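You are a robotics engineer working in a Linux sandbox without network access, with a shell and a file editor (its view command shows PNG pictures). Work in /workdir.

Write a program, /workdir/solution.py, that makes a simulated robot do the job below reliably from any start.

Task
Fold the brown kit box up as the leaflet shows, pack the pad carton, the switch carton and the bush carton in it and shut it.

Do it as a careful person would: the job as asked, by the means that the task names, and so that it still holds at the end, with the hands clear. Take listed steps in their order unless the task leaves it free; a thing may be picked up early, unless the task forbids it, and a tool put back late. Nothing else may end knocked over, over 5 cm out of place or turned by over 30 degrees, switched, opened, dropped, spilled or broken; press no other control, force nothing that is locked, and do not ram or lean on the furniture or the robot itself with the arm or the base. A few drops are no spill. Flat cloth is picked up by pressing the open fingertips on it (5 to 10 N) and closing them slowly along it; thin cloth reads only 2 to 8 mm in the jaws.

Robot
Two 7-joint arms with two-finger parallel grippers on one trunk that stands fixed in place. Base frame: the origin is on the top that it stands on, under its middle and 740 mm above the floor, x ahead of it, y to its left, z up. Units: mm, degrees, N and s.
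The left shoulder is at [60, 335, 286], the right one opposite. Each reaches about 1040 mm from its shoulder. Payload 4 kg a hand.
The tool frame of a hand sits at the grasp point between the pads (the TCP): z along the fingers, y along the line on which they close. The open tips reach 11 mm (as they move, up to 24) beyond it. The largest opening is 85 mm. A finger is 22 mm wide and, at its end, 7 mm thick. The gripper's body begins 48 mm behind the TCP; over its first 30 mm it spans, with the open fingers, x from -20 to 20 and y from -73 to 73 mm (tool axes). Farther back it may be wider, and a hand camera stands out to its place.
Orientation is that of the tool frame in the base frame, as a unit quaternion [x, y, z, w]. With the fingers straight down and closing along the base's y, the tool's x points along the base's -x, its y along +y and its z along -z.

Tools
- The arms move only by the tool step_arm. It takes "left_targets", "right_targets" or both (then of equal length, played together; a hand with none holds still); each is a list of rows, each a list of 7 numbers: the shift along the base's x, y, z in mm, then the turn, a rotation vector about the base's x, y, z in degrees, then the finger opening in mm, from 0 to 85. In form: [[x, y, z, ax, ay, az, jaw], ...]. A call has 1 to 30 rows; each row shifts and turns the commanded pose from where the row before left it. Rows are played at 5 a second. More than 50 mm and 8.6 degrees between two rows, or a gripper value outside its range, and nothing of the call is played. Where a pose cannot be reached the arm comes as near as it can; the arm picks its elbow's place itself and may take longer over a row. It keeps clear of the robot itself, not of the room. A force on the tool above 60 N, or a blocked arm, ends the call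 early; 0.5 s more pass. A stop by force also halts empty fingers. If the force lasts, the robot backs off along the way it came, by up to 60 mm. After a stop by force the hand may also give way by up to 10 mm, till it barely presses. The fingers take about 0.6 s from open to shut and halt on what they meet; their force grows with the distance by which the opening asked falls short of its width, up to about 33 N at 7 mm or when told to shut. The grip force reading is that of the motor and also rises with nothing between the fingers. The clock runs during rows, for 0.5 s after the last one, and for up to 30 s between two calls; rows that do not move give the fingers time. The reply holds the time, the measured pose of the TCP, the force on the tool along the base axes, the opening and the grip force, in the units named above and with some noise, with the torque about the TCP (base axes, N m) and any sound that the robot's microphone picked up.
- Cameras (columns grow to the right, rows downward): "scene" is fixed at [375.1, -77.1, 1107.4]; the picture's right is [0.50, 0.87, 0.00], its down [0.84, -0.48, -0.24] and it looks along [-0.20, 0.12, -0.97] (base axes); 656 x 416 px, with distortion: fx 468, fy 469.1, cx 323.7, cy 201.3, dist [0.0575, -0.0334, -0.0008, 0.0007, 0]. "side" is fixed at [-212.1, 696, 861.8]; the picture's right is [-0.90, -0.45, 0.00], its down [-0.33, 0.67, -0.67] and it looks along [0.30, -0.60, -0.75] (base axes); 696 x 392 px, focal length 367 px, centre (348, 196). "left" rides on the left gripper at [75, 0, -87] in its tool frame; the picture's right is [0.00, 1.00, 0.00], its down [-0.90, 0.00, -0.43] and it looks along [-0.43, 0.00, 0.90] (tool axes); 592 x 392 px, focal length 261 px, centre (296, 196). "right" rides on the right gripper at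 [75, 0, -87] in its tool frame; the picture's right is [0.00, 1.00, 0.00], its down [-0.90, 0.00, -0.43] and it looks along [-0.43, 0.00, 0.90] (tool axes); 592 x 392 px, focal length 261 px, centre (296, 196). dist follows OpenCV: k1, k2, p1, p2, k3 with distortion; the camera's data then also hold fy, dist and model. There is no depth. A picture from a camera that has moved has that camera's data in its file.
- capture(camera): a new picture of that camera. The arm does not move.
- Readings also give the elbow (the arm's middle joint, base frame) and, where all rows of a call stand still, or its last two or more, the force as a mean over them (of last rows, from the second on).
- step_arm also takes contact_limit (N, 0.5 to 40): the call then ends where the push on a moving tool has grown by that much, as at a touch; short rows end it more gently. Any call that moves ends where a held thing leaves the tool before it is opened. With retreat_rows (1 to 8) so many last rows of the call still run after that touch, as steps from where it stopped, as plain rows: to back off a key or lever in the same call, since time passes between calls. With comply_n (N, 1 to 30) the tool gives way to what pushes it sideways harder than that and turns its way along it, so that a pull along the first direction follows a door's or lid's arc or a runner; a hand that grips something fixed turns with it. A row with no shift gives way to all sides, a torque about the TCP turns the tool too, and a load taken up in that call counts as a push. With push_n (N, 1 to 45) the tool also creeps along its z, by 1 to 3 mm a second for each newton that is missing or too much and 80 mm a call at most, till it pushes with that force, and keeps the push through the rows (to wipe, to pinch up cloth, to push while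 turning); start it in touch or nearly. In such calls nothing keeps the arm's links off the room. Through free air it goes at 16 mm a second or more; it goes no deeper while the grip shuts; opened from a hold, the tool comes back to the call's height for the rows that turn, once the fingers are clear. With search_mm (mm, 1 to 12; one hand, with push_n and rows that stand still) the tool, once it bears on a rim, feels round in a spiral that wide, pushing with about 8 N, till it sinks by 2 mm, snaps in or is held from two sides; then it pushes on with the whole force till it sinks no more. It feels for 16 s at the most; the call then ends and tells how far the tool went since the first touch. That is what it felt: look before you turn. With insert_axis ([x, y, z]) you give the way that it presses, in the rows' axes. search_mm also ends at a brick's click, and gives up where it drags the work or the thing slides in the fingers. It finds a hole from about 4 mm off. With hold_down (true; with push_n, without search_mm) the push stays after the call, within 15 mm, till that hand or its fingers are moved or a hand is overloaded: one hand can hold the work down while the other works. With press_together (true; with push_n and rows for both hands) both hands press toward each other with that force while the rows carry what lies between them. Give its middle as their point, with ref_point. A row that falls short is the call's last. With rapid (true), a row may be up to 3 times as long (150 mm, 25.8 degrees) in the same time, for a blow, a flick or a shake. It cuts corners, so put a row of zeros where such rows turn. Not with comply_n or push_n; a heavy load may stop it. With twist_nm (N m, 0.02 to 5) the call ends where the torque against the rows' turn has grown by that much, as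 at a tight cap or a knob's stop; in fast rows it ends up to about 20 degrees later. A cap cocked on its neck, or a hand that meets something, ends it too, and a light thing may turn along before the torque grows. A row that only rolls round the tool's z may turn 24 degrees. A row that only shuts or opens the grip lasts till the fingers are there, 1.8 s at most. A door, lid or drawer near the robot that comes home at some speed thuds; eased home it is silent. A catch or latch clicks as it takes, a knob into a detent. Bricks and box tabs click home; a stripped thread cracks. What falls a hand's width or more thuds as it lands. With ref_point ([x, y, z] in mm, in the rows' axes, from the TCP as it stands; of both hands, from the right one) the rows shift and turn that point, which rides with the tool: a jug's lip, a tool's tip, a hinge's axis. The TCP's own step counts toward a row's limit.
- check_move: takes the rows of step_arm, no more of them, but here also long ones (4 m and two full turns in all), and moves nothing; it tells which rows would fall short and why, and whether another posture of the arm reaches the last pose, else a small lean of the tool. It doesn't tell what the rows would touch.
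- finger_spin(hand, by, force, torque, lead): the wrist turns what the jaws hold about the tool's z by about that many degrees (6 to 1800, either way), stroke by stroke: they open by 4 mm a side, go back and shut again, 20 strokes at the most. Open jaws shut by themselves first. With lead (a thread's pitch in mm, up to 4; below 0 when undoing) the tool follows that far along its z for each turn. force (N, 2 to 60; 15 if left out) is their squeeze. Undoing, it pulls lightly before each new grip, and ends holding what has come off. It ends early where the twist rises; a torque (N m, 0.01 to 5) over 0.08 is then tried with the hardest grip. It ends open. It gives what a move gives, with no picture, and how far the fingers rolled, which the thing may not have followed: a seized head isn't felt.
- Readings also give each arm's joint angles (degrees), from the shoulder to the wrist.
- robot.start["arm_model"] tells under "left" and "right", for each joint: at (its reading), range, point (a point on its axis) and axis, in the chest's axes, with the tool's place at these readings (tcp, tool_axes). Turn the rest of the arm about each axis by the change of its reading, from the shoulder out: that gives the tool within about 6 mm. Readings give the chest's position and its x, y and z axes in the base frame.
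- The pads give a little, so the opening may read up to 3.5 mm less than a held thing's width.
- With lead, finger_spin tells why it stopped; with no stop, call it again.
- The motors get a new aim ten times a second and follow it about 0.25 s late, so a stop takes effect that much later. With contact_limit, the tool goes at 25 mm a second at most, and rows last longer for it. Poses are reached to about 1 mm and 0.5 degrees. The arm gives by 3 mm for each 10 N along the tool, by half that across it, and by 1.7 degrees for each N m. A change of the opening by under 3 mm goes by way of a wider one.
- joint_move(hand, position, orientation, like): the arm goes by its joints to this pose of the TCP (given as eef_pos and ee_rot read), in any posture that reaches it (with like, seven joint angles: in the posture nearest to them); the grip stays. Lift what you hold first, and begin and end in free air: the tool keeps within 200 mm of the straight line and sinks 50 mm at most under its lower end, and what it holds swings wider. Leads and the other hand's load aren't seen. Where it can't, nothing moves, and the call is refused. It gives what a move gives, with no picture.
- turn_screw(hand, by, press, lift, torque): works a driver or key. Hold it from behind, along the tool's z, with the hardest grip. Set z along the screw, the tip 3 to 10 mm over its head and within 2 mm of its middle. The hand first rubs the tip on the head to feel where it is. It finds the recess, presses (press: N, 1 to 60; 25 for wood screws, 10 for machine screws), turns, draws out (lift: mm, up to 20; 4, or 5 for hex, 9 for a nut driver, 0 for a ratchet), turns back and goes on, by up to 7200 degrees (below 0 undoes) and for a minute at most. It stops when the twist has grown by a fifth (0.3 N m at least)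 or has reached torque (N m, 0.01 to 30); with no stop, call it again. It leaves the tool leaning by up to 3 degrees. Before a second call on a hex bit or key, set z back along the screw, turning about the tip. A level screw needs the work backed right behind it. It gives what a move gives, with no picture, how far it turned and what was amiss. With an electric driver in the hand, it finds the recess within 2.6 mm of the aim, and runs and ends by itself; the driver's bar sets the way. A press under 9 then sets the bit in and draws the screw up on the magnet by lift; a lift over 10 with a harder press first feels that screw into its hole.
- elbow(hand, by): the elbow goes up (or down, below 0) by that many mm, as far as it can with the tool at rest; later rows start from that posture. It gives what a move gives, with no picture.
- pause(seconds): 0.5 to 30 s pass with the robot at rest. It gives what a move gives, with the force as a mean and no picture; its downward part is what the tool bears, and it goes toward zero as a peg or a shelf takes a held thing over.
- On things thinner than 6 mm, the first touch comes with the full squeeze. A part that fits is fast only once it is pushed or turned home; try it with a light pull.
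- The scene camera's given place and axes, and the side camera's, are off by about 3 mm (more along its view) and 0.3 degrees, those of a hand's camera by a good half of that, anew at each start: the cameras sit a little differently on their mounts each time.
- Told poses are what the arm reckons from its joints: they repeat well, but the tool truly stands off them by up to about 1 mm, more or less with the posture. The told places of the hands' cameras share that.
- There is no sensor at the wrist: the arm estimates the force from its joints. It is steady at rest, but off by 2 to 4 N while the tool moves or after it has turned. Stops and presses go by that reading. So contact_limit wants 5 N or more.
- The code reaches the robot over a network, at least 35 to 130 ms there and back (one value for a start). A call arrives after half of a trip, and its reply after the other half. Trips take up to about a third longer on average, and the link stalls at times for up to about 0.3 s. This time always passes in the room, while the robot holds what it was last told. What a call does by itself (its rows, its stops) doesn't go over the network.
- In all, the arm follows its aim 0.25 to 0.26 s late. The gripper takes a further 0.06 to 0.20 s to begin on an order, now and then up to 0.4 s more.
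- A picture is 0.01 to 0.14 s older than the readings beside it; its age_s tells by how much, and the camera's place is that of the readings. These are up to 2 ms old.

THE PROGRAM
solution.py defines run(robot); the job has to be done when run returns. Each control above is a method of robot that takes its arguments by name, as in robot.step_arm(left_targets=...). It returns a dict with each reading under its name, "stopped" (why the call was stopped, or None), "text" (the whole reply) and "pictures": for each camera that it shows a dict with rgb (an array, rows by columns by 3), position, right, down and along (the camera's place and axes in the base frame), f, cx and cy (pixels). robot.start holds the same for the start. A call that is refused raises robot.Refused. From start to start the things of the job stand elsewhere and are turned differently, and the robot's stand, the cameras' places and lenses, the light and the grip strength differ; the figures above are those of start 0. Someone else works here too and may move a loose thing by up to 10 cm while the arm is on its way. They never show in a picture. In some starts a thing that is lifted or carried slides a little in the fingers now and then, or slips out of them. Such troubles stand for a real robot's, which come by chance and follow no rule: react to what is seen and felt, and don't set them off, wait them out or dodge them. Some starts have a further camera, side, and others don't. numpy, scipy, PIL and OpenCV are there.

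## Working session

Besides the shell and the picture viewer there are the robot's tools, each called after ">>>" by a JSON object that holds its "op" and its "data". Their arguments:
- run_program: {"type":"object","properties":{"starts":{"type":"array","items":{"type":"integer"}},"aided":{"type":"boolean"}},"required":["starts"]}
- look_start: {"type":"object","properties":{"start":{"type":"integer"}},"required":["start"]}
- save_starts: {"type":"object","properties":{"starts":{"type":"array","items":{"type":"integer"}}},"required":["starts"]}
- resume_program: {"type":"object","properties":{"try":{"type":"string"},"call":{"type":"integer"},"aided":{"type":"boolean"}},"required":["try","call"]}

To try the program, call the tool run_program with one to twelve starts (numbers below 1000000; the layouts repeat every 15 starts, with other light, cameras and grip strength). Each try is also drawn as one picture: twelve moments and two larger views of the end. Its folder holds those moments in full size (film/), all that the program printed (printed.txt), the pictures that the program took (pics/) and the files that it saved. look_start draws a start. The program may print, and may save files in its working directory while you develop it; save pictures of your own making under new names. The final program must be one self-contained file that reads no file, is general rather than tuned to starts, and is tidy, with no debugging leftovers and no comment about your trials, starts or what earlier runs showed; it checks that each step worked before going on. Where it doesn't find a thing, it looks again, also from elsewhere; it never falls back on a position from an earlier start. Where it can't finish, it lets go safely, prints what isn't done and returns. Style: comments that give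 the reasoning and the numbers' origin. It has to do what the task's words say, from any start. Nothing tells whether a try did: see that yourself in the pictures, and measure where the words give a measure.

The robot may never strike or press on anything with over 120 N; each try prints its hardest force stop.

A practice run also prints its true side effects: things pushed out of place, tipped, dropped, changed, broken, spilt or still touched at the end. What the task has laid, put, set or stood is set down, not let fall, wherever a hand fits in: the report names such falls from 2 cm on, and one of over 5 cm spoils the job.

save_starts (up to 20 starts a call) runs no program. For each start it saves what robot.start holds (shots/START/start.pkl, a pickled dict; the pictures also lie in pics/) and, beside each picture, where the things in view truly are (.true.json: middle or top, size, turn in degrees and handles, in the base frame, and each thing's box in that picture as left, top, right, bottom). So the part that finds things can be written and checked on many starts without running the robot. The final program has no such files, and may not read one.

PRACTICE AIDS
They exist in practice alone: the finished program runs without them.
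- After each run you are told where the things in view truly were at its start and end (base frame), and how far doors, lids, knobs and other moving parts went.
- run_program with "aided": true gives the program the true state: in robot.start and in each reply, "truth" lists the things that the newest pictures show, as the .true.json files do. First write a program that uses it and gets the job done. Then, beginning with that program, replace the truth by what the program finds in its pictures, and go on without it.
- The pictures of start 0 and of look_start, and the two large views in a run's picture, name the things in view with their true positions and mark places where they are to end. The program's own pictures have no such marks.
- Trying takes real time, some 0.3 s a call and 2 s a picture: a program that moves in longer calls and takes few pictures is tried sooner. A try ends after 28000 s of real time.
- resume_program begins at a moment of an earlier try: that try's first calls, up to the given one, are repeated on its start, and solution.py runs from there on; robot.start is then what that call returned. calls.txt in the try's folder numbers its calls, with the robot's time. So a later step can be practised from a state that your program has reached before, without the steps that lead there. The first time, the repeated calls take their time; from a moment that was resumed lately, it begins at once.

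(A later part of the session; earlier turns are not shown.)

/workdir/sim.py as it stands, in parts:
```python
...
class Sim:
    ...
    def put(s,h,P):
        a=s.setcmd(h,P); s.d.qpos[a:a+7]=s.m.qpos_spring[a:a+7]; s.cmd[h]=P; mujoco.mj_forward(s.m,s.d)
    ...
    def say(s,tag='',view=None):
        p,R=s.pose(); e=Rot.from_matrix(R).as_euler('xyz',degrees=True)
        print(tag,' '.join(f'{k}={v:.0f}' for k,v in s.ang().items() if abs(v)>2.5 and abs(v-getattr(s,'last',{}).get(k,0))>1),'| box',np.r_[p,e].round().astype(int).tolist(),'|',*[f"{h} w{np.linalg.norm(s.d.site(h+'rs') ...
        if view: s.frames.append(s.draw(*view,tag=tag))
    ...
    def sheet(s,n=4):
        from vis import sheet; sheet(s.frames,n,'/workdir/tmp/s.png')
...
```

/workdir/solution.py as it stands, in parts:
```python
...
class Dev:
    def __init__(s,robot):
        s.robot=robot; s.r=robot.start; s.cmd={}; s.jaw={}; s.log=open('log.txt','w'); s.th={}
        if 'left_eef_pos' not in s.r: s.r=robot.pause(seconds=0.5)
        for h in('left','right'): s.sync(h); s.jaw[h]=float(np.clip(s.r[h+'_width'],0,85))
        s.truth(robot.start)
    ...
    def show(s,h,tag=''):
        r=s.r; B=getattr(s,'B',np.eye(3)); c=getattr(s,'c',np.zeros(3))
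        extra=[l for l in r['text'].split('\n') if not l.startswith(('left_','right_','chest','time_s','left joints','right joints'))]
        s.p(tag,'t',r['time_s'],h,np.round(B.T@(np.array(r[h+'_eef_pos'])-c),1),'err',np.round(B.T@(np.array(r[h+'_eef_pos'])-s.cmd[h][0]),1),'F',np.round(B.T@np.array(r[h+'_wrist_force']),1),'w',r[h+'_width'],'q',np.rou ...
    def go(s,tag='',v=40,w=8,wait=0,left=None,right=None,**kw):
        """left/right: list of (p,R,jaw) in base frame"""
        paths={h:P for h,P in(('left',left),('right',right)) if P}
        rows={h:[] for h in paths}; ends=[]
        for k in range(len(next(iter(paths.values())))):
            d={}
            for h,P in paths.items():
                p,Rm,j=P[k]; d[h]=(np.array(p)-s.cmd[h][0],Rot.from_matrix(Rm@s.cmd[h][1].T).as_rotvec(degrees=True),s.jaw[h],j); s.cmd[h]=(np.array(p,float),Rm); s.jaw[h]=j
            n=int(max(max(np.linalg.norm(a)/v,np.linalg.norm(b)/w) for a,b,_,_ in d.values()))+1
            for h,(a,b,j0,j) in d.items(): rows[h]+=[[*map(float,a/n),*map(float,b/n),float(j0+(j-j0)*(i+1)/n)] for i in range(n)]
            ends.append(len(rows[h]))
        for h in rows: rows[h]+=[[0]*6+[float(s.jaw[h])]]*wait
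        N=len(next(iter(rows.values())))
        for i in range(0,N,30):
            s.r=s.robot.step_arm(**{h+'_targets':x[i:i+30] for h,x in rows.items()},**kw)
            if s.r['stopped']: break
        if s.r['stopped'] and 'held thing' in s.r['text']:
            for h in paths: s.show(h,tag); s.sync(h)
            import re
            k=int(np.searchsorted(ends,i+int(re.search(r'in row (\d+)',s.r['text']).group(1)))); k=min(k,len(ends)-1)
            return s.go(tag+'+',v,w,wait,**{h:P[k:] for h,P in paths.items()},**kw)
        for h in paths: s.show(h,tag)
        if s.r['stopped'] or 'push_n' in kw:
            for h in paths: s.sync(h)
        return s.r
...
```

```bash
cd /workdir; mkdir -p src
cat > src/p1_geometry.py <<'E'
import itertools
import re
from collections import namedtuple

import cv2
import numpy as np
from scipy import ndimage, optimize
from scipy.spatial.transform import Rotation

# ---------------------------------------------------------------- geometry

X, Y, Z = np.eye(3)
HANDS = ("left", "right")
OTHER = {"left": "right", "right": "left"}
Pose = namedtuple("Pose", "p R jaw")  # a hand: TCP, tool axes as columns, opening


class Trouble(Exception):
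    """A step could not be done."""


def _turn(degrees, i, j):
    a = np.radians(degrees)
    m = np.zeros(np.shape(a) + (3, 3))
    m[..., 3 - i - j, 3 - i - j] = 1
    m[..., i, i] = m[..., j, j] = np.cos(a)
    m[..., j, i] = np.sin(a)
    m[..., i, j] = -m[..., j, i]
    return m


def rx(degrees):
    return _turn(degrees, 1, 2)


def ry(degrees):
    return _turn(degrees, 2, 0)


def rz(degrees):
    return _turn(degrees, 0, 1)


def about(axis, degrees):
    return Rotation.from_rotvec(np.asarray(axis, float) * degrees, degrees=True).as_matrix()


def sin(degrees):
    return np.sin(np.radians(degrees))


def cos(degrees):
    return np.cos(np.radians(degrees))


def atan2(y, x):
    return np.degrees(np.arctan2(y, x))


def acos(x):
    return np.degrees(np.arccos(np.clip(x, -1, 1)))


def wrap(degrees):
    return (degrees + 180) % 360 - 180


def norm(v):
    return np.sqrt(np.einsum("...i,...i->...", v, v))


def unit(v):
    v = np.asarray(v, float)
    return v / np.maximum(norm(v), 1e-9)[..., None]


def turn_between(r0, r1):
    return Rotation.from_matrix(r1 @ r0.T).as_rotvec(degrees=True)


class Place(namedtuple("Place", "x y yaw")):
    """Where a thing lies on the bench."""

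    def to_base(self, points):
        return np.asarray(points, float) @ rz(self.yaw).T + [self.x, self.y, 0]

    def from_base(self, points):
        return (np.asarray(points, float) - [self.x, self.y, 0]) @ rz(self.yaw)

    def pose(self, pose):
        return Pose(self.to_base(pose.p), rz(self.yaw) @ pose.R, pose.jaw)


def between(a, b, mm, degrees, jaw=85.0):
    """The poses after a up to b, in steps no longer than those given."""
    turn = turn_between(a.R, b.R)
    n = int(max(norm(b.p - a.p) / mm, norm(turn) / degrees, abs(b.jaw - a.jaw) / jaw)) + 1
    return [Pose(a.p + (b.p - a.p) * t, about(turn, t) @ a.R, a.jaw + (b.jaw - a.jaw) * t)
            for t in np.arange(1, n + 1) / n]


def filled(path, mm=25.0, degrees=8.0):
    return path[:1] + [p for a, b in zip(path, path[1:]) for p in between(a, b, mm, degrees)]


def shifted(pose, by):
    return Pose(pose.p + by, pose.R, pose.jaw)


def reach(jaw):
    """How far the fingertips stand beyond the TCP: they swing on links of 57.5 mm,
    from 11 mm when open to 24 mm when shut."""
    return np.sqrt(57.5 ** 2 - (jaw / 2 - 5.5) ** 2) - 33.0


def tip_at(point, axes, jaw, y=0.0, x=0.0):
    """The pose that puts the spot (x, y) of the fingertips' plane at a point."""
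    return Pose(np.asarray(point, float) - axes @ [x, y, reach(jaw)], axes, float(jaw))


def facing(z, x):
    """Tool axes with the fingers along z and the camera towards x."""
    z = unit(z)
    x = unit(x - z * np.dot(x, z))
    return np.column_stack([x, np.cross(z, x), z])


E
cat > src/p2_arm.py <<'E'
# ---------------------------------------------------------------- the arms

# From robot.start["arm_model"] turned back to zero. The right arm is the left one's
# mirror image and has the same readings.
SHOULDER = np.array([60.0, 330.0, 285.7])
UPPER = np.array([0.0, 11.75, 420.76])
FORE = np.array([0.0, -12.9, 314.36])
WRIST_TO_TCP = 309.5
LOW = np.array([-175.0, -126, -175, 2, -175, -117, -175])
HIGH = np.array([175.0, 126, 175, 145, 175, 117, 175])
MIRROR = {"left": np.ones(3), "right": np.array([1.0, -1.0, 1.0])}

# Balls (x, y, z, radius; tool frame) that cover the hand, as measured in pictures:
# palm, body, wrist, the block behind, the camera and the wide housing over the camera.
HAND_BALLS = np.array([
    [0, 0, -68, 27], [0, 0, -108, 43], [0, 0, -150, 43], [0, 0, -200, 43], [0, 0, -255, 48],
    [-42, 0, -93, 25], [80, 0, -98, 24], [58, 26, -150, 28], [58, -26, -150, 28]], float)
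ARM_RADII = np.array([52.0, 52, 52, 54, 62, 50, 48, 46, 56])
RADII = np.r_[ARM_RADII, HAND_BALLS[:, 3], [13, 13, 21, 21, 20, 20]]
TIPS = slice(18, 20)

# The robot's fixed parts as rods (end, end, radius), as measured in pictures: the two
# arms' columns, and the camera post's foot, plate, pole and head.
STAND = [((60, 330, 0), (60, 330, 290), 54), ((60, -330, 0), (60, -330, 290), 54),
         ((0, 0, 0), (0, 0, 35), 50), ((-110, 16, 88), (50, 16, 88), 21),
         ((-110, -16, 88), (50, -16, 88), 21), ((-10, 0, 100), (-205, 0, 950), 24),
         ((-190, -60, 1000), (-190, 60, 1000), 70)]


def forward(hand, q):
    """Elbow, wrist, TCP and tool axes at joint angles q (any number of postures)."""
    q, m = np.asarray(q, float), MIRROR[hand]
    a = rz(-q[..., 0]) @ ry(q[..., 1])
    b = a @ rz(q[..., 2]) @ ry(q[..., 3])
    tool = b @ rz(q[..., 4]) @ ry(q[..., 5]) @ rz(q[..., 6] + 180)
    elbow = SHOULDER + a @ UPPER
    wrist = elbow + b @ FORE
    return elbow * m, wrist * m, (wrist + WRIST_TO_TCP * tool[..., 2]) * m, tool * m * m[:, None]


def postures(hand, pose, swivels=np.arange(-60.0, 76.0, 15.0)):
    """All joint angles within the ranges that give a pose, with the elbow swung out of the
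    upright by the given angles, and the wrist and the shoulder bent either way."""
    swivel, wrist_way, shoulder_way = (g.ravel() for g in np.meshgrid(swivels, [1, -1], [1, -1]))
    m = MIRROR[hand]
    tool = pose.R * m * m[:, None]
    wrist = pose.p * m - WRIST_TO_TCP * tool[:, 2] - SHOULDER
    if not 225 < norm(wrist) < 730:
        return np.zeros((0, 7))
    aim = np.tile(wrist, (len(swivel), 1))
    for _ in range(3):  # the links' small sideways offsets are taken up by iterating
        line, d = unit(aim), np.clip(norm(aim), 110, 735)[:, None]
        side = unit(np.cross(Z, line))
        out = cos(swivel)[:, None] * np.cross(line, side) + sin(swivel)[:, None] * side
        along = (UPPER[2] ** 2 - FORE[2] ** 2 + d * d) / (2 * d)
        elbow = along * line + np.sqrt(UPPER[2] ** 2 - along ** 2) * out
        q1 = -atan2(shoulder_way * elbow[:, 1], shoulder_way * elbow[:, 0])
        q2 = shoulder_way * acos(elbow[:, 2] / UPPER[2])
        a = rz(-q1) @ ry(q2)
        fore = np.einsum("nji,nj->ni", a, line * d - elbow)
        q3, q4 = atan2(fore[:, 1], fore[:, 0]), acos(fore[:, 2] / FORE[2])
        b = a @ rz(q3) @ ry(q4)
        aim = wrist - UPPER[1] * a[..., 1] - FORE[1] * b[..., 1]
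    c = np.swapaxes(b, 1, 2) @ tool * [-1, -1, 1]
    q = np.column_stack([q1, q2, q3, q4, atan2(wrist_way * c[:, 1, 2], wrist_way * c[:, 0, 2]),
                         wrist_way * acos(c[:, 2, 2]),
                         atan2(wrist_way * c[:, 2, 1], -wrist_way * c[:, 2, 0])])
    return q[(joint_room(q) > 0) & (norm(forward(hand, q)[2] - pose.p) < 3)]


def joint_room(q):
    """Degrees left to the nearest end of a joint's range. The folded elbow's count double
    (that limit is one of distance alone), and a nearly straight elbow counts as an end."""
    room = np.minimum(q - LOW, HIGH - q)
    room[..., 3] = np.minimum(q[..., 3] - 12, 2 * (HIGH[3] - q[..., 3]))
    return room.min(-1)


def follow(hand, q, path):
    """The joint angles (pose, posture, joint) that step_arm takes along a path from each of
    the postures q: it moves the joints as little as it can. Also each posture's worst miss."""
    m, q = MIRROR[hand], np.array(q, float)
    trace, miss = [], np.zeros(len(q))
    for pose in path:
        tool = pose.R * m * m[:, None]
        aim = pose.p * m - WRIST_TO_TCP * tool[:, 2]
        for _ in range(3):
            frames = [rz(-q[:, 0])]
            for k, turn in enumerate((ry, rz, ry, rz, ry, rz), 1):
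                frames.append(frames[-1] @ turn(q[:, k]))
            axes = np.stack([f[..., 1 if k % 2 else 2] for k, f in enumerate(frames)], 1)
            axes[:, 0] *= -1
            fore = frames[3] @ FORE
            arm = frames[1] @ UPPER + fore
            levers = np.stack([arm, arm, fore, fore, 0 * arm, 0 * arm, 0 * arm], 1)
            jacobian = np.concatenate([np.cross(axes, levers) / 300, axes], 2)
            d = tool @ np.swapaxes(frames[6] * [-1, -1, 1], 1, 2)
            twist = np.stack([d[:, 2, 1] - d[:, 1, 2], d[:, 0, 2] - d[:, 2, 0],
                              d[:, 1, 0] - d[:, 0, 1]], 1) / 2
            error = np.concatenate([(aim - SHOULDER - arm) / 300, twist], 1)
            square = np.swapaxes(jacobian, 1, 2) @ jacobian + 1e-3 * np.eye(6)
            q = q + np.degrees((jacobian @ np.linalg.solve(square, error[..., None]))[..., 0])
        miss = np.maximum(miss, 300 * norm(error))
        trace.append(q)
    return np.array(trace), miss


def hand_balls(p, axes, jaw):
    """The middles of the balls that cover a hand; the last six are tips and knuckles."""
    jaw = np.asarray(jaw, float)
    fingers = [np.stack([0 * jaw, way * y, z], -1)
               for y, z in ((jaw / 2 + 4, reach(jaw) - 14), (jaw / 2 + 16, reach(jaw) - 48),
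                            (46 + jaw / 6, -62 - jaw / 5)) for way in (1, -1)]
    fixed = np.broadcast_to(HAND_BALLS[:, :3], jaw.shape + (len(HAND_BALLS), 3))
    local = np.concatenate([fixed, np.stack(fingers, -2)], -2)
    return local @ np.swapaxes(axes, -1, -2) + p[..., None, :]


def arm_balls(hand, q, jaw):
    """The middles of the balls (RADII) that cover an arm and its hand."""
    elbow, wrist, p, axes = forward(hand, q)
    shoulder = SHOULDER * MIRROR[hand]
    links = [shoulder + (elbow - shoulder) * t for t in (0.2, 0.4, 0.6, 0.8, 1.0)]
    links += [elbow + (wrist - elbow) * t for t in (0.25, 0.5, 0.75, 1.0)]
    return np.concatenate([np.stack(links, -2), hand_balls(p, axes, jaw)], -2)


def to_rod(points, a, b):
    d = np.subtract(b, a, dtype=float)
    w = points - a
    t = np.clip((w * d).sum(-1) / (d * d).sum(-1), 0, 1)
    return norm(w - t[..., None] * d)


def to_balls(points, middles, radii):
    """Each point's distance from the nearest of some balls."""
    square = (points ** 2).sum(-1)[..., None] - 2 * points @ middles.T + (middles ** 2).sum(-1)
    return (np.sqrt(np.maximum(square, 0)) - radii).min(-1)


class Room:
    """What the arms keep clear of: the bench, the robot's stand, and convex blocks (the
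    leaflet, the wall), each given by its faces as rows of outward normal and offset."""

    def __init__(self):
        self.blocks = {}

    def gaps(self, points):
        gap = np.min([to_rod(points, a, b) - r for a, b, r in STAND], 0)
        for faces in self.blocks.values():
            gap = np.minimum(gap, (points @ faces[:, :3].T - faces[:, 3]).max(-1))
        return gap

    def clearance(self, hand, q, jaw, others=(), floor=None):
        """The least gap between an arm and the room, itself and other sets of balls. Without
        a floor to stay over, the fingers may touch the bench and the hand come close to it."""
        balls = arm_balls(hand, q, jaw)
        gap = self.gaps(balls)
        gap[..., :2] = 500  # the upper arm grows out of its column
        upper = to_rod(balls[..., 9:, :], SHOULDER * MIRROR[hand], balls[..., 4:5, :]) - 50
        gap[..., 9:] = np.minimum(gap[..., 9:], upper)
        if floor is None:
            height = balls[..., 2] + 20
            height[..., TIPS] = 500
        else:
            height = balls[..., 2] - floor
        gap = np.minimum(gap, height)
        for middles, radii in others:
            gap = np.minimum(gap, to_balls(balls, middles, radii))
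        return (gap - RADII).min(-1)

    def best_posture(self, hand, path, others=(), near=None):
        """The posture from which a path is best played and its merit: below 0 it can't be
        played, 1 is ample room both in the joints and round the arm."""
        start = postures(hand, path[0])
        if not len(start):
            return None, -9.0
        path = filled(path)
        p, axes, jaw = (np.array(column) for column in zip(*path))
        span = norm(p - WRIST_TO_TCP * axes[..., 2] - SHOULDER * MIRROR[hand])
        if span.min() < 230 or span.max() > 730:
            return None, -8.0
        if (self.gaps(hand_balls(p, axes, jaw)) - RADII[9:]).min() < 0:
            return None, -7.0
        if near is not None and norm(forward(hand, near)[2] - path[0].p) < 3 \
                and norm(turn_between(forward(hand, near)[3], path[0].R)) < 2:
            start = np.vstack([near, start])
        trace, miss = follow(hand, start, path)
        jump = np.abs(np.diff(trace, axis=0, prepend=trace[:1])).max((0, 2))
        merit = np.min([(joint_room(trace).min(0) - 3) / 17, (2 - miss), (40 - jump) / 20], 0)
        keep = merit > -0.5
        if not keep.any():
            return None, float(max(merit.max(), -6.0))
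        trace, merit = trace[:, keep], merit[keep]
        gap = self.clearance(hand, trace, jaw[:, None], others).min(0)
        merit = np.minimum(np.minimum(merit, (gap - 6) / 34), 1.0)
        liking = merit + 0.0002 * forward(hand, trace[0])[0][:, 2]  # a high elbow
        if near is not None:
            liking -= 0.001 * np.abs(trace[0] - near).max(1)
        best = liking.argmax()
        return trace[0, best], float(merit[best])

    def way(self, hand, q0, q1, jaw, others, floor):
        """Postures that lead from q0 to q1 by straight lines in the joints: two random trees
        are grown till they meet, and the result is cut short. None if there is no way."""
        ends = np.array([q0, q1])
        end_gaps = self.clearance(hand, ends, jaw, others, floor)

        def free(a, b):
            line = np.linspace(a, b, int(np.abs(b - a).max() / 2.5) + 2)
            # 35 mm are asked for, less close to an end that has less itself.
            near_end = end_gaps - 2 + 0.6 * np.abs(line[:, None] - ends).max(-1)
            wanted = np.minimum(35, near_end.min(1))
            return (self.clearance(hand, line, jaw, others, floor) >= wanted).all()

        def branch(tree, k):
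            return [] if k is None else branch(tree, tree[k][1]) + [tree[k][0]]

        def nearest(tree, q):
            return int(norm((np.array([node for node, _ in tree]) - q) * weight).argmin())

        if free(q0, q1):
            return [q0, q1]
        weight = np.array([1, 1.5, 1, 1.2, 0.6, 0.8, 0.3])
        chance = np.random.default_rng(0)
        trees = [[(q0, None)], [(q1, None)]]
        for n in range(3000):
            grown, other = trees[n % 2], trees[1 - n % 2]
            aim = q0 + (q1 - q0) * chance.random(7) + chance.normal(0, 15 + n / 60, 7)
            aim[[1, 3]] *= chance.uniform(0.3, 1.0, 2)  # the free space is overhead
            aim = np.clip(aim, LOW + 8, HIGH - 8)
            k = nearest(grown, aim)
            step = aim - grown[k][0]
            new = grown[k][0] + step * min(1, chance.uniform(15, 70) / np.abs(step).max())
            if not free(grown[k][0], new):
                continue
            grown.append((new, k))
            k = nearest(other, new)
            if free(new, other[k][0]):
                found = branch(grown, len(grown) - 1) + branch(other, k)[::-1]
                found = found[::-1] if n % 2 else found
                short, k = [q0], 0
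                while k < len(found) - 1:
                    k = next(j for j in range(len(found) - 1, k, -1)
                             if j == k + 1 or free(found[k], found[j]))
                    short.append(found[k])
                return short
        return None


class Arms:
    """Moves the robot, and keeps track of the poses that it has been told."""

    def __init__(self, robot, room):
        self.robot, self.room = robot, room
        self.reply = robot.pause(seconds=0.5)
        self.told = {hand: self.measured(hand) for hand in HANDS}

    def measured(self, hand):
        return Pose(np.array(self.reply[hand + "_eef_pos"]),
                    Rotation.from_quat(self.reply[hand + "_ee_rot"]).as_matrix(),
                    float(np.clip(self.reply[hand + "_width"], 0, 85)))

    def joints(self, hand):
        return np.array(self.reply[hand + "_joint angles"])

    def force(self, hand):
        return np.array(self.reply[hand + "_wrist_force"])

    def balls(self, hand):
        return arm_balls(hand, self.joints(hand), self.told[hand].jaw), RADII

    def wait(self, seconds):
        self.reply = self.robot.pause(seconds=seconds)

    def resync(self, hand):
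        self.told[hand] = self.measured(hand)._replace(jaw=self.told[hand].jaw)

    def play(self, hand, path, mm=10.0, degrees=5.0, jaw=12.0, rest=0, **options):
        """Take a hand through some poses, by at most so much a row. True if it got to the
        end, False if it was stopped or a pose was out of its reach."""
        poses = [p for a, b in zip([self.told[hand]] + path, path)
                 for p in between(a, b, mm, degrees, jaw)] + [path[-1]] * rest
        while poses:
            poses = between(self.told[hand], poses[0], 45, 8) + poses[1:]
            batch, poses = poses[:30], poses[30:]
            rows = [[*(b.p - a.p).tolist(), *turn_between(a.R, b.R).tolist(),
                     float(np.clip(b.jaw, 0, 85))] for a, b in zip([self.told[hand]] + batch, batch)]
            self.reply = self.robot.step_arm(**{hand + "_targets": rows}, **options)
            self.told[hand], text = batch[-1], self.reply["text"]
            if self.reply["stopped"] or "out of reach" in text:
                row = re.search(r"stopped in row (\d+)", text)
                done = min(int(row.group(1)), len(batch)) if row else len(batch)
                self.told[hand] = batch[done - 1]
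                self.resync(hand)
                if "left the tool" not in text:
                    return False
                poses = batch[done - 1:] + poses  # card that was only pressed on is reported too
        return True

    def travel(self, hand, pose, q, things, floor=25.0):
        """Go through free air to a pose in the posture q, clear of some sets of balls."""
        others = [self.balls(OTHER[hand])] + list(things)
        jaw = self.told[hand].jaw
        way = self.room.way(hand, self.joints(hand), q, jaw, others, floor)
        if way is None:
            raise Trouble("the %s arm finds no free way" % hand)
        for a, b in zip(way, way[1:]):
            # joint_move picks its own way; over short hops that is the straight one.
            hops = np.linspace(a, b, int(np.abs((b - a) * [1, 1, 1, 1, 1, 1, 0.4]).max() / 45) + 2)
            for hop in hops[1:] if np.abs(b - a).max() > 1 else []:
                self.hop(hand, hop)
        if norm(self.told[hand].p - pose.p) > 0.5 or abs(jaw - pose.jaw) > 0.5:
            self.play(hand, [pose], jaw=30)

    def hop(self, hand, q):
        _, _, p, axes = forward(hand, q)
        try:
            self.reply = self.robot.joint_move(
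                hand=hand, position=p.tolist(), like=q.tolist(),
                orientation=Rotation.from_matrix(axes).as_quat().tolist())
        except self.robot.Refused as why:
            raise Trouble("the %s arm can't move there: %s" % (hand, why))
        self.told[hand] = Pose(p, axes, self.told[hand].jaw)
        if self.reply["stopped"]:
            self.resync(hand)
            raise Trouble("the %s arm was stopped on its way" % hand)


E
cat > src/x_dev.py <<'E'
LOG=open('log.txt','w')
def log(*a): print(*a,file=LOG); LOG.flush()
SHORT={'right side':'sideR','left side':'sideL','right front ear':'fearR','left front ear':'fearL','right back ear':'bearR','left back ear':'bearL','front wall':'front','wall top':'top','inner wall':'inner','back wall':'back','lid':'lid','lid flap':'flap','left lid wing':'wingL','right lid wing':'wingR'}
class Dev(Arms):
    def __init__(s,robot):
        super().__init__(robot,Room()); s.th={}; s.last={}; s.truth(robot.start)
        if 'brown kit box' not in s.th: s.look('scene','left','right')
        s.setbox()
    def truth(s,r):
        t=r.get('truth') or []
        if isinstance(t,dict): t=t['things']
        for x in t: s.th[SHORT.get(x['name'][14:],x['name'])]=x
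    def setbox(s):
        b=s.th['brown kit box']; s.box=Place(*b['centre'][:2],b['yaw'])
    def look(s,*cams):
        for c in cams: s.truth(s.robot.capture(camera=c))
        a={k:v['now'] for k,v in s.th.items() if 'now' in v}; b=s.th['brown kit box']
        log('    ->',' '.join(f'{k}={v:.0f}' for k,v in a.items() if abs(v-s.last.get(k,0))>1),'box',*[int(x) for x in b['centre']],b['yaw'],b['tilt']); s.last.update({k:v for k,v in a.items() if abs(v-s.last.get(k,0))>1})
    def show(s,h,tag=''):
        r=s.reply; B=rz(s.box.yaw)
        extra=[l for l in r['text'].split('\n') if not l.startswith(('left_','right_','chest','time_s','left joints','right joints','stops so'))]
        log(tag,'t%.0f'%r['time_s'],h[0],'err',np.round(B.T@(s.measured(h).p-s.told[h].p),1).tolist(),'F',np.round(B.T@s.force(h)).astype(int).tolist(),'w',r[h+'_width'],'/%.0f'%s.told[h].jaw,*extra)
    def prep(s,h,paths,things=()):
        """paths: alternatives in box frame; goes to the start of the best, returns its index"""
        res=[s.room.best_posture(h,[s.box.pose(p) for p in P],[s.balls(OTHER[h])],s.joints(h)) for P in paths]
        k=int(np.argmax([m-.01*i for i,(q,m) in enumerate(res)])); log('prep',h,k,[round(m,2) for q,m in res],None if res[k][0] is None else res[k][0].round().tolist())
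        if res[k][1]<-.15: raise Trouble('infeasible')
        s.travel(h,s.box.pose(paths[k][0]),res[k][0],things); return k
    def go(s,h,P,tag=None,look=None,**kw):
        ok=s.play(h,[s.box.pose(p) for p in P],**kw)
        if tag is not None or not ok: s.show(h,tag)
        if look: s.look(*look.split())
def run(robot):
    try: exp(Dev(robot))
    except Trouble as e: log('TROUBLE',e)
E
cat > build <<'E'
#!/bin/bash
cd /workdir; cat src/p*.py "$@" > solution.py
E
chmod +x build
cat > prim.py <<'E'
def lever(o,out,flip,lean,anchor,sweep,press):
    """o: point on crease (top of card), out: unit towards the flap. anchor: distance inside of the anchor pad's face; sweep=(x,z) of the other pad's tip edge"""
    out=np.array(out,float); d=np.array([sweep[0]+anchor+7,sweep[1]]); tilt=atan2(d[1],d[0]); jaw=min(norm(d)-7,85)
    y=cos(tilt)*out+sin(tilt)*Z; z=sin(tilt)*out-cos(tilt)*Z; y=y*flip
    R=np.column_stack([np.cross(y,z),y,z])@ry(lean)
    return tip_at(np.array(o)-out*(anchor+7)-press*Z,R,jaw,-flip*(jaw/2+7),-11*np.sign(lean))
E
cat > t0.py <<'E'
from sim import Sim
exec(open('src/p1_geometry.py').read());exec(open('prim.py').read())
for kw in({},{'rigid':True}):
    s=Sim(hands='a',**kw)
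    L=lambda a,x,z,p:lever([96.5,0,3],X,1,0,a,(x,z),p)
    s.put('a',L(25,60,-2.5,-20)); V=(-90,5,(90,0,50),2)
    s.go(a=[L(25,60,-2.5,4)]); s.say('press')
    for x,z in((51,-2.2),(49,5),(46,14),(40,22),(30,24),(20,24),(10,22)):
        s.go(a=[L(25,x,z,4)],v=20,w=15); s.say(str((x,z)),V)
s.sheet(4)
E
python3 t0.py
```

```text
press  | box [0, 0, 1, 0, 0, 0] | a w85 curl2 Fmax27 table-floor:3 table-back:1 table-arpad:5 alpad-floor:5 
(51, -2.2)  | box [0, 0, 1, 0, 0, 0] | a w77 curl1 Fmax18 table-floor:4 table-back:1 table-arpad:3 alpad-floor:6 arpad-sideR:7 
(49, 5) sideR=3 | box [-3, 0, 1, 0, 0, 0] | a w75 curl4 Fmax18 table-floor:3 table-back:1 alpad-floor:5 arpad-sideR:6 
(46, 14)  | box [-4, 0, 1, 0, 0, 0] | a w72 curl6 Fmax11 table-floor:2 alpad-floor:3 
(40, 22)  | box [-4, 0, 1, 0, 0, 0] | a w68 curl6 Fmax3 table-floor:2 alpad-floor:3 
(30, 24)  | box [-4, 0, 1, 0, 0, 0] | a w59 curl6 Fmax3 table-floor:2 alpad-floor:3 
(20, 24)  | box [-4, 0, 1, 0, 0, 0] | a w50 curl7 Fmax3 table-floor:2 alpad-floor:3 
(10, 22)  | box [-4, 0, 1, 0, 0, 0] | a w40 curl7 Fmax3 table-floor:2 alpad-floor:3 
press  | box [0, 0, 1, 0, 0, 0] | a w85 curl0 Fmax27 table-floor:4 table-back:1 table-sideR:1 table-arpad:4 alpad-floor:8 
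(51, -2.2)  | box [0, 0, 1, 0, 0, 0] | a w78 curl0 Fmax18 table-floor:5 table-back:2 table-sideR:1 table-arpad:1 alpad-floor:9 arpad-sideR:10 
(49, 5) sideR=6 | box [-2, 0, 1, 0, 0, 0] | a w76 curl0 Fmax18 table-floor:6 table-back:1 alpad-floor:10 arpad-sideR:11 
(46, 14) sideR=14 | box [-4, 0, 1, 0, 0, 0] | a w74 curl0 Fmax25 table-floor:6 table-back:2 alpad-floor:10 arpad-sideR:10 
(40, 22) sideR=3 | box [-4, 0, 1, 0, 0, 0] | a w68 curl0 Fmax11 table-floor:7 table-back:2 alpad-floor:10 
(30, 24)  | box [-4, 0, 1, 0, 0, 0] | a w59 curl0 Fmax11 table-floor:7 table-back:2 alpad-floor:10 
(20, 24)  | box [-4, 0, 1, 0, 0, 0] | a w49 curl0 Fmax11 table-floor:7 table-back:2 alpad-floor:10 
(10, 22)  | box [-4, 0, 1, 0, 0, 0] | a w39 curl0 Fmax11 table-floor:7 table-back:2 alpad-floor:10 
```

```bash
cd /workdir && ls -la && cat build && ls src
```

```text
total 104
drwxr-xr-x  8 agent agent  4096 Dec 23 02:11 .
drwxr-xr-x 22 root  root   4096 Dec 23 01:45 ..
-rwxr-xr-x  1 agent agent    58 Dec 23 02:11 build
-rw-r--r--  1 agent agent  4000 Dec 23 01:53 dev.py
-rw-r--r--  1 agent agent  1802 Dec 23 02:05 e.py
-rw-r--r--  1 agent agent  2961 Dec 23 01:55 kin.py
-rw-r--r--  1 agent agent   883 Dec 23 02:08 lay.py
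-rwxr-xr-x  1 agent agent   117 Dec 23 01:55 lg
drwxr-xr-x  2 agent agent  4096 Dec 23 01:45 pics
-rw-r--r--  1 agent agent   542 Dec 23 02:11 prim.py
drwxr-xr-x 10 agent agent  4096 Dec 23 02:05 runs
-rwxr-xr-x  1 agent agent   625 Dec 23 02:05 sh
drwxr-xr-x 22 agent agent  4096 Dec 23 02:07 shots
-rw-r--r--  1 agent agent 11335 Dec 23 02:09 sim.py
-rw-r--r--  1 agent agent  8763 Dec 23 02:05 solution.py
drwxr-xr-x  2 agent agent  4096 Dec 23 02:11 src
drwxr-xr-x  3 agent agent  4096 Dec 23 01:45 start0
-rw-r--r--  1 agent agent   448 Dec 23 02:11 t0.py
-rw-r--r--  1 agent agent  1400 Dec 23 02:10 t1.py
drwxr-xr-x  2 agent agent  4096 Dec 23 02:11 tmp
-rw-r--r--  1 agent agent  1148 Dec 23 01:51 vis.py
#!/bin/bash
cd /workdir; cat src/p*.py "$@" > solution.py
p1_geometry.py
p2_arm.py
x_dev.py
```

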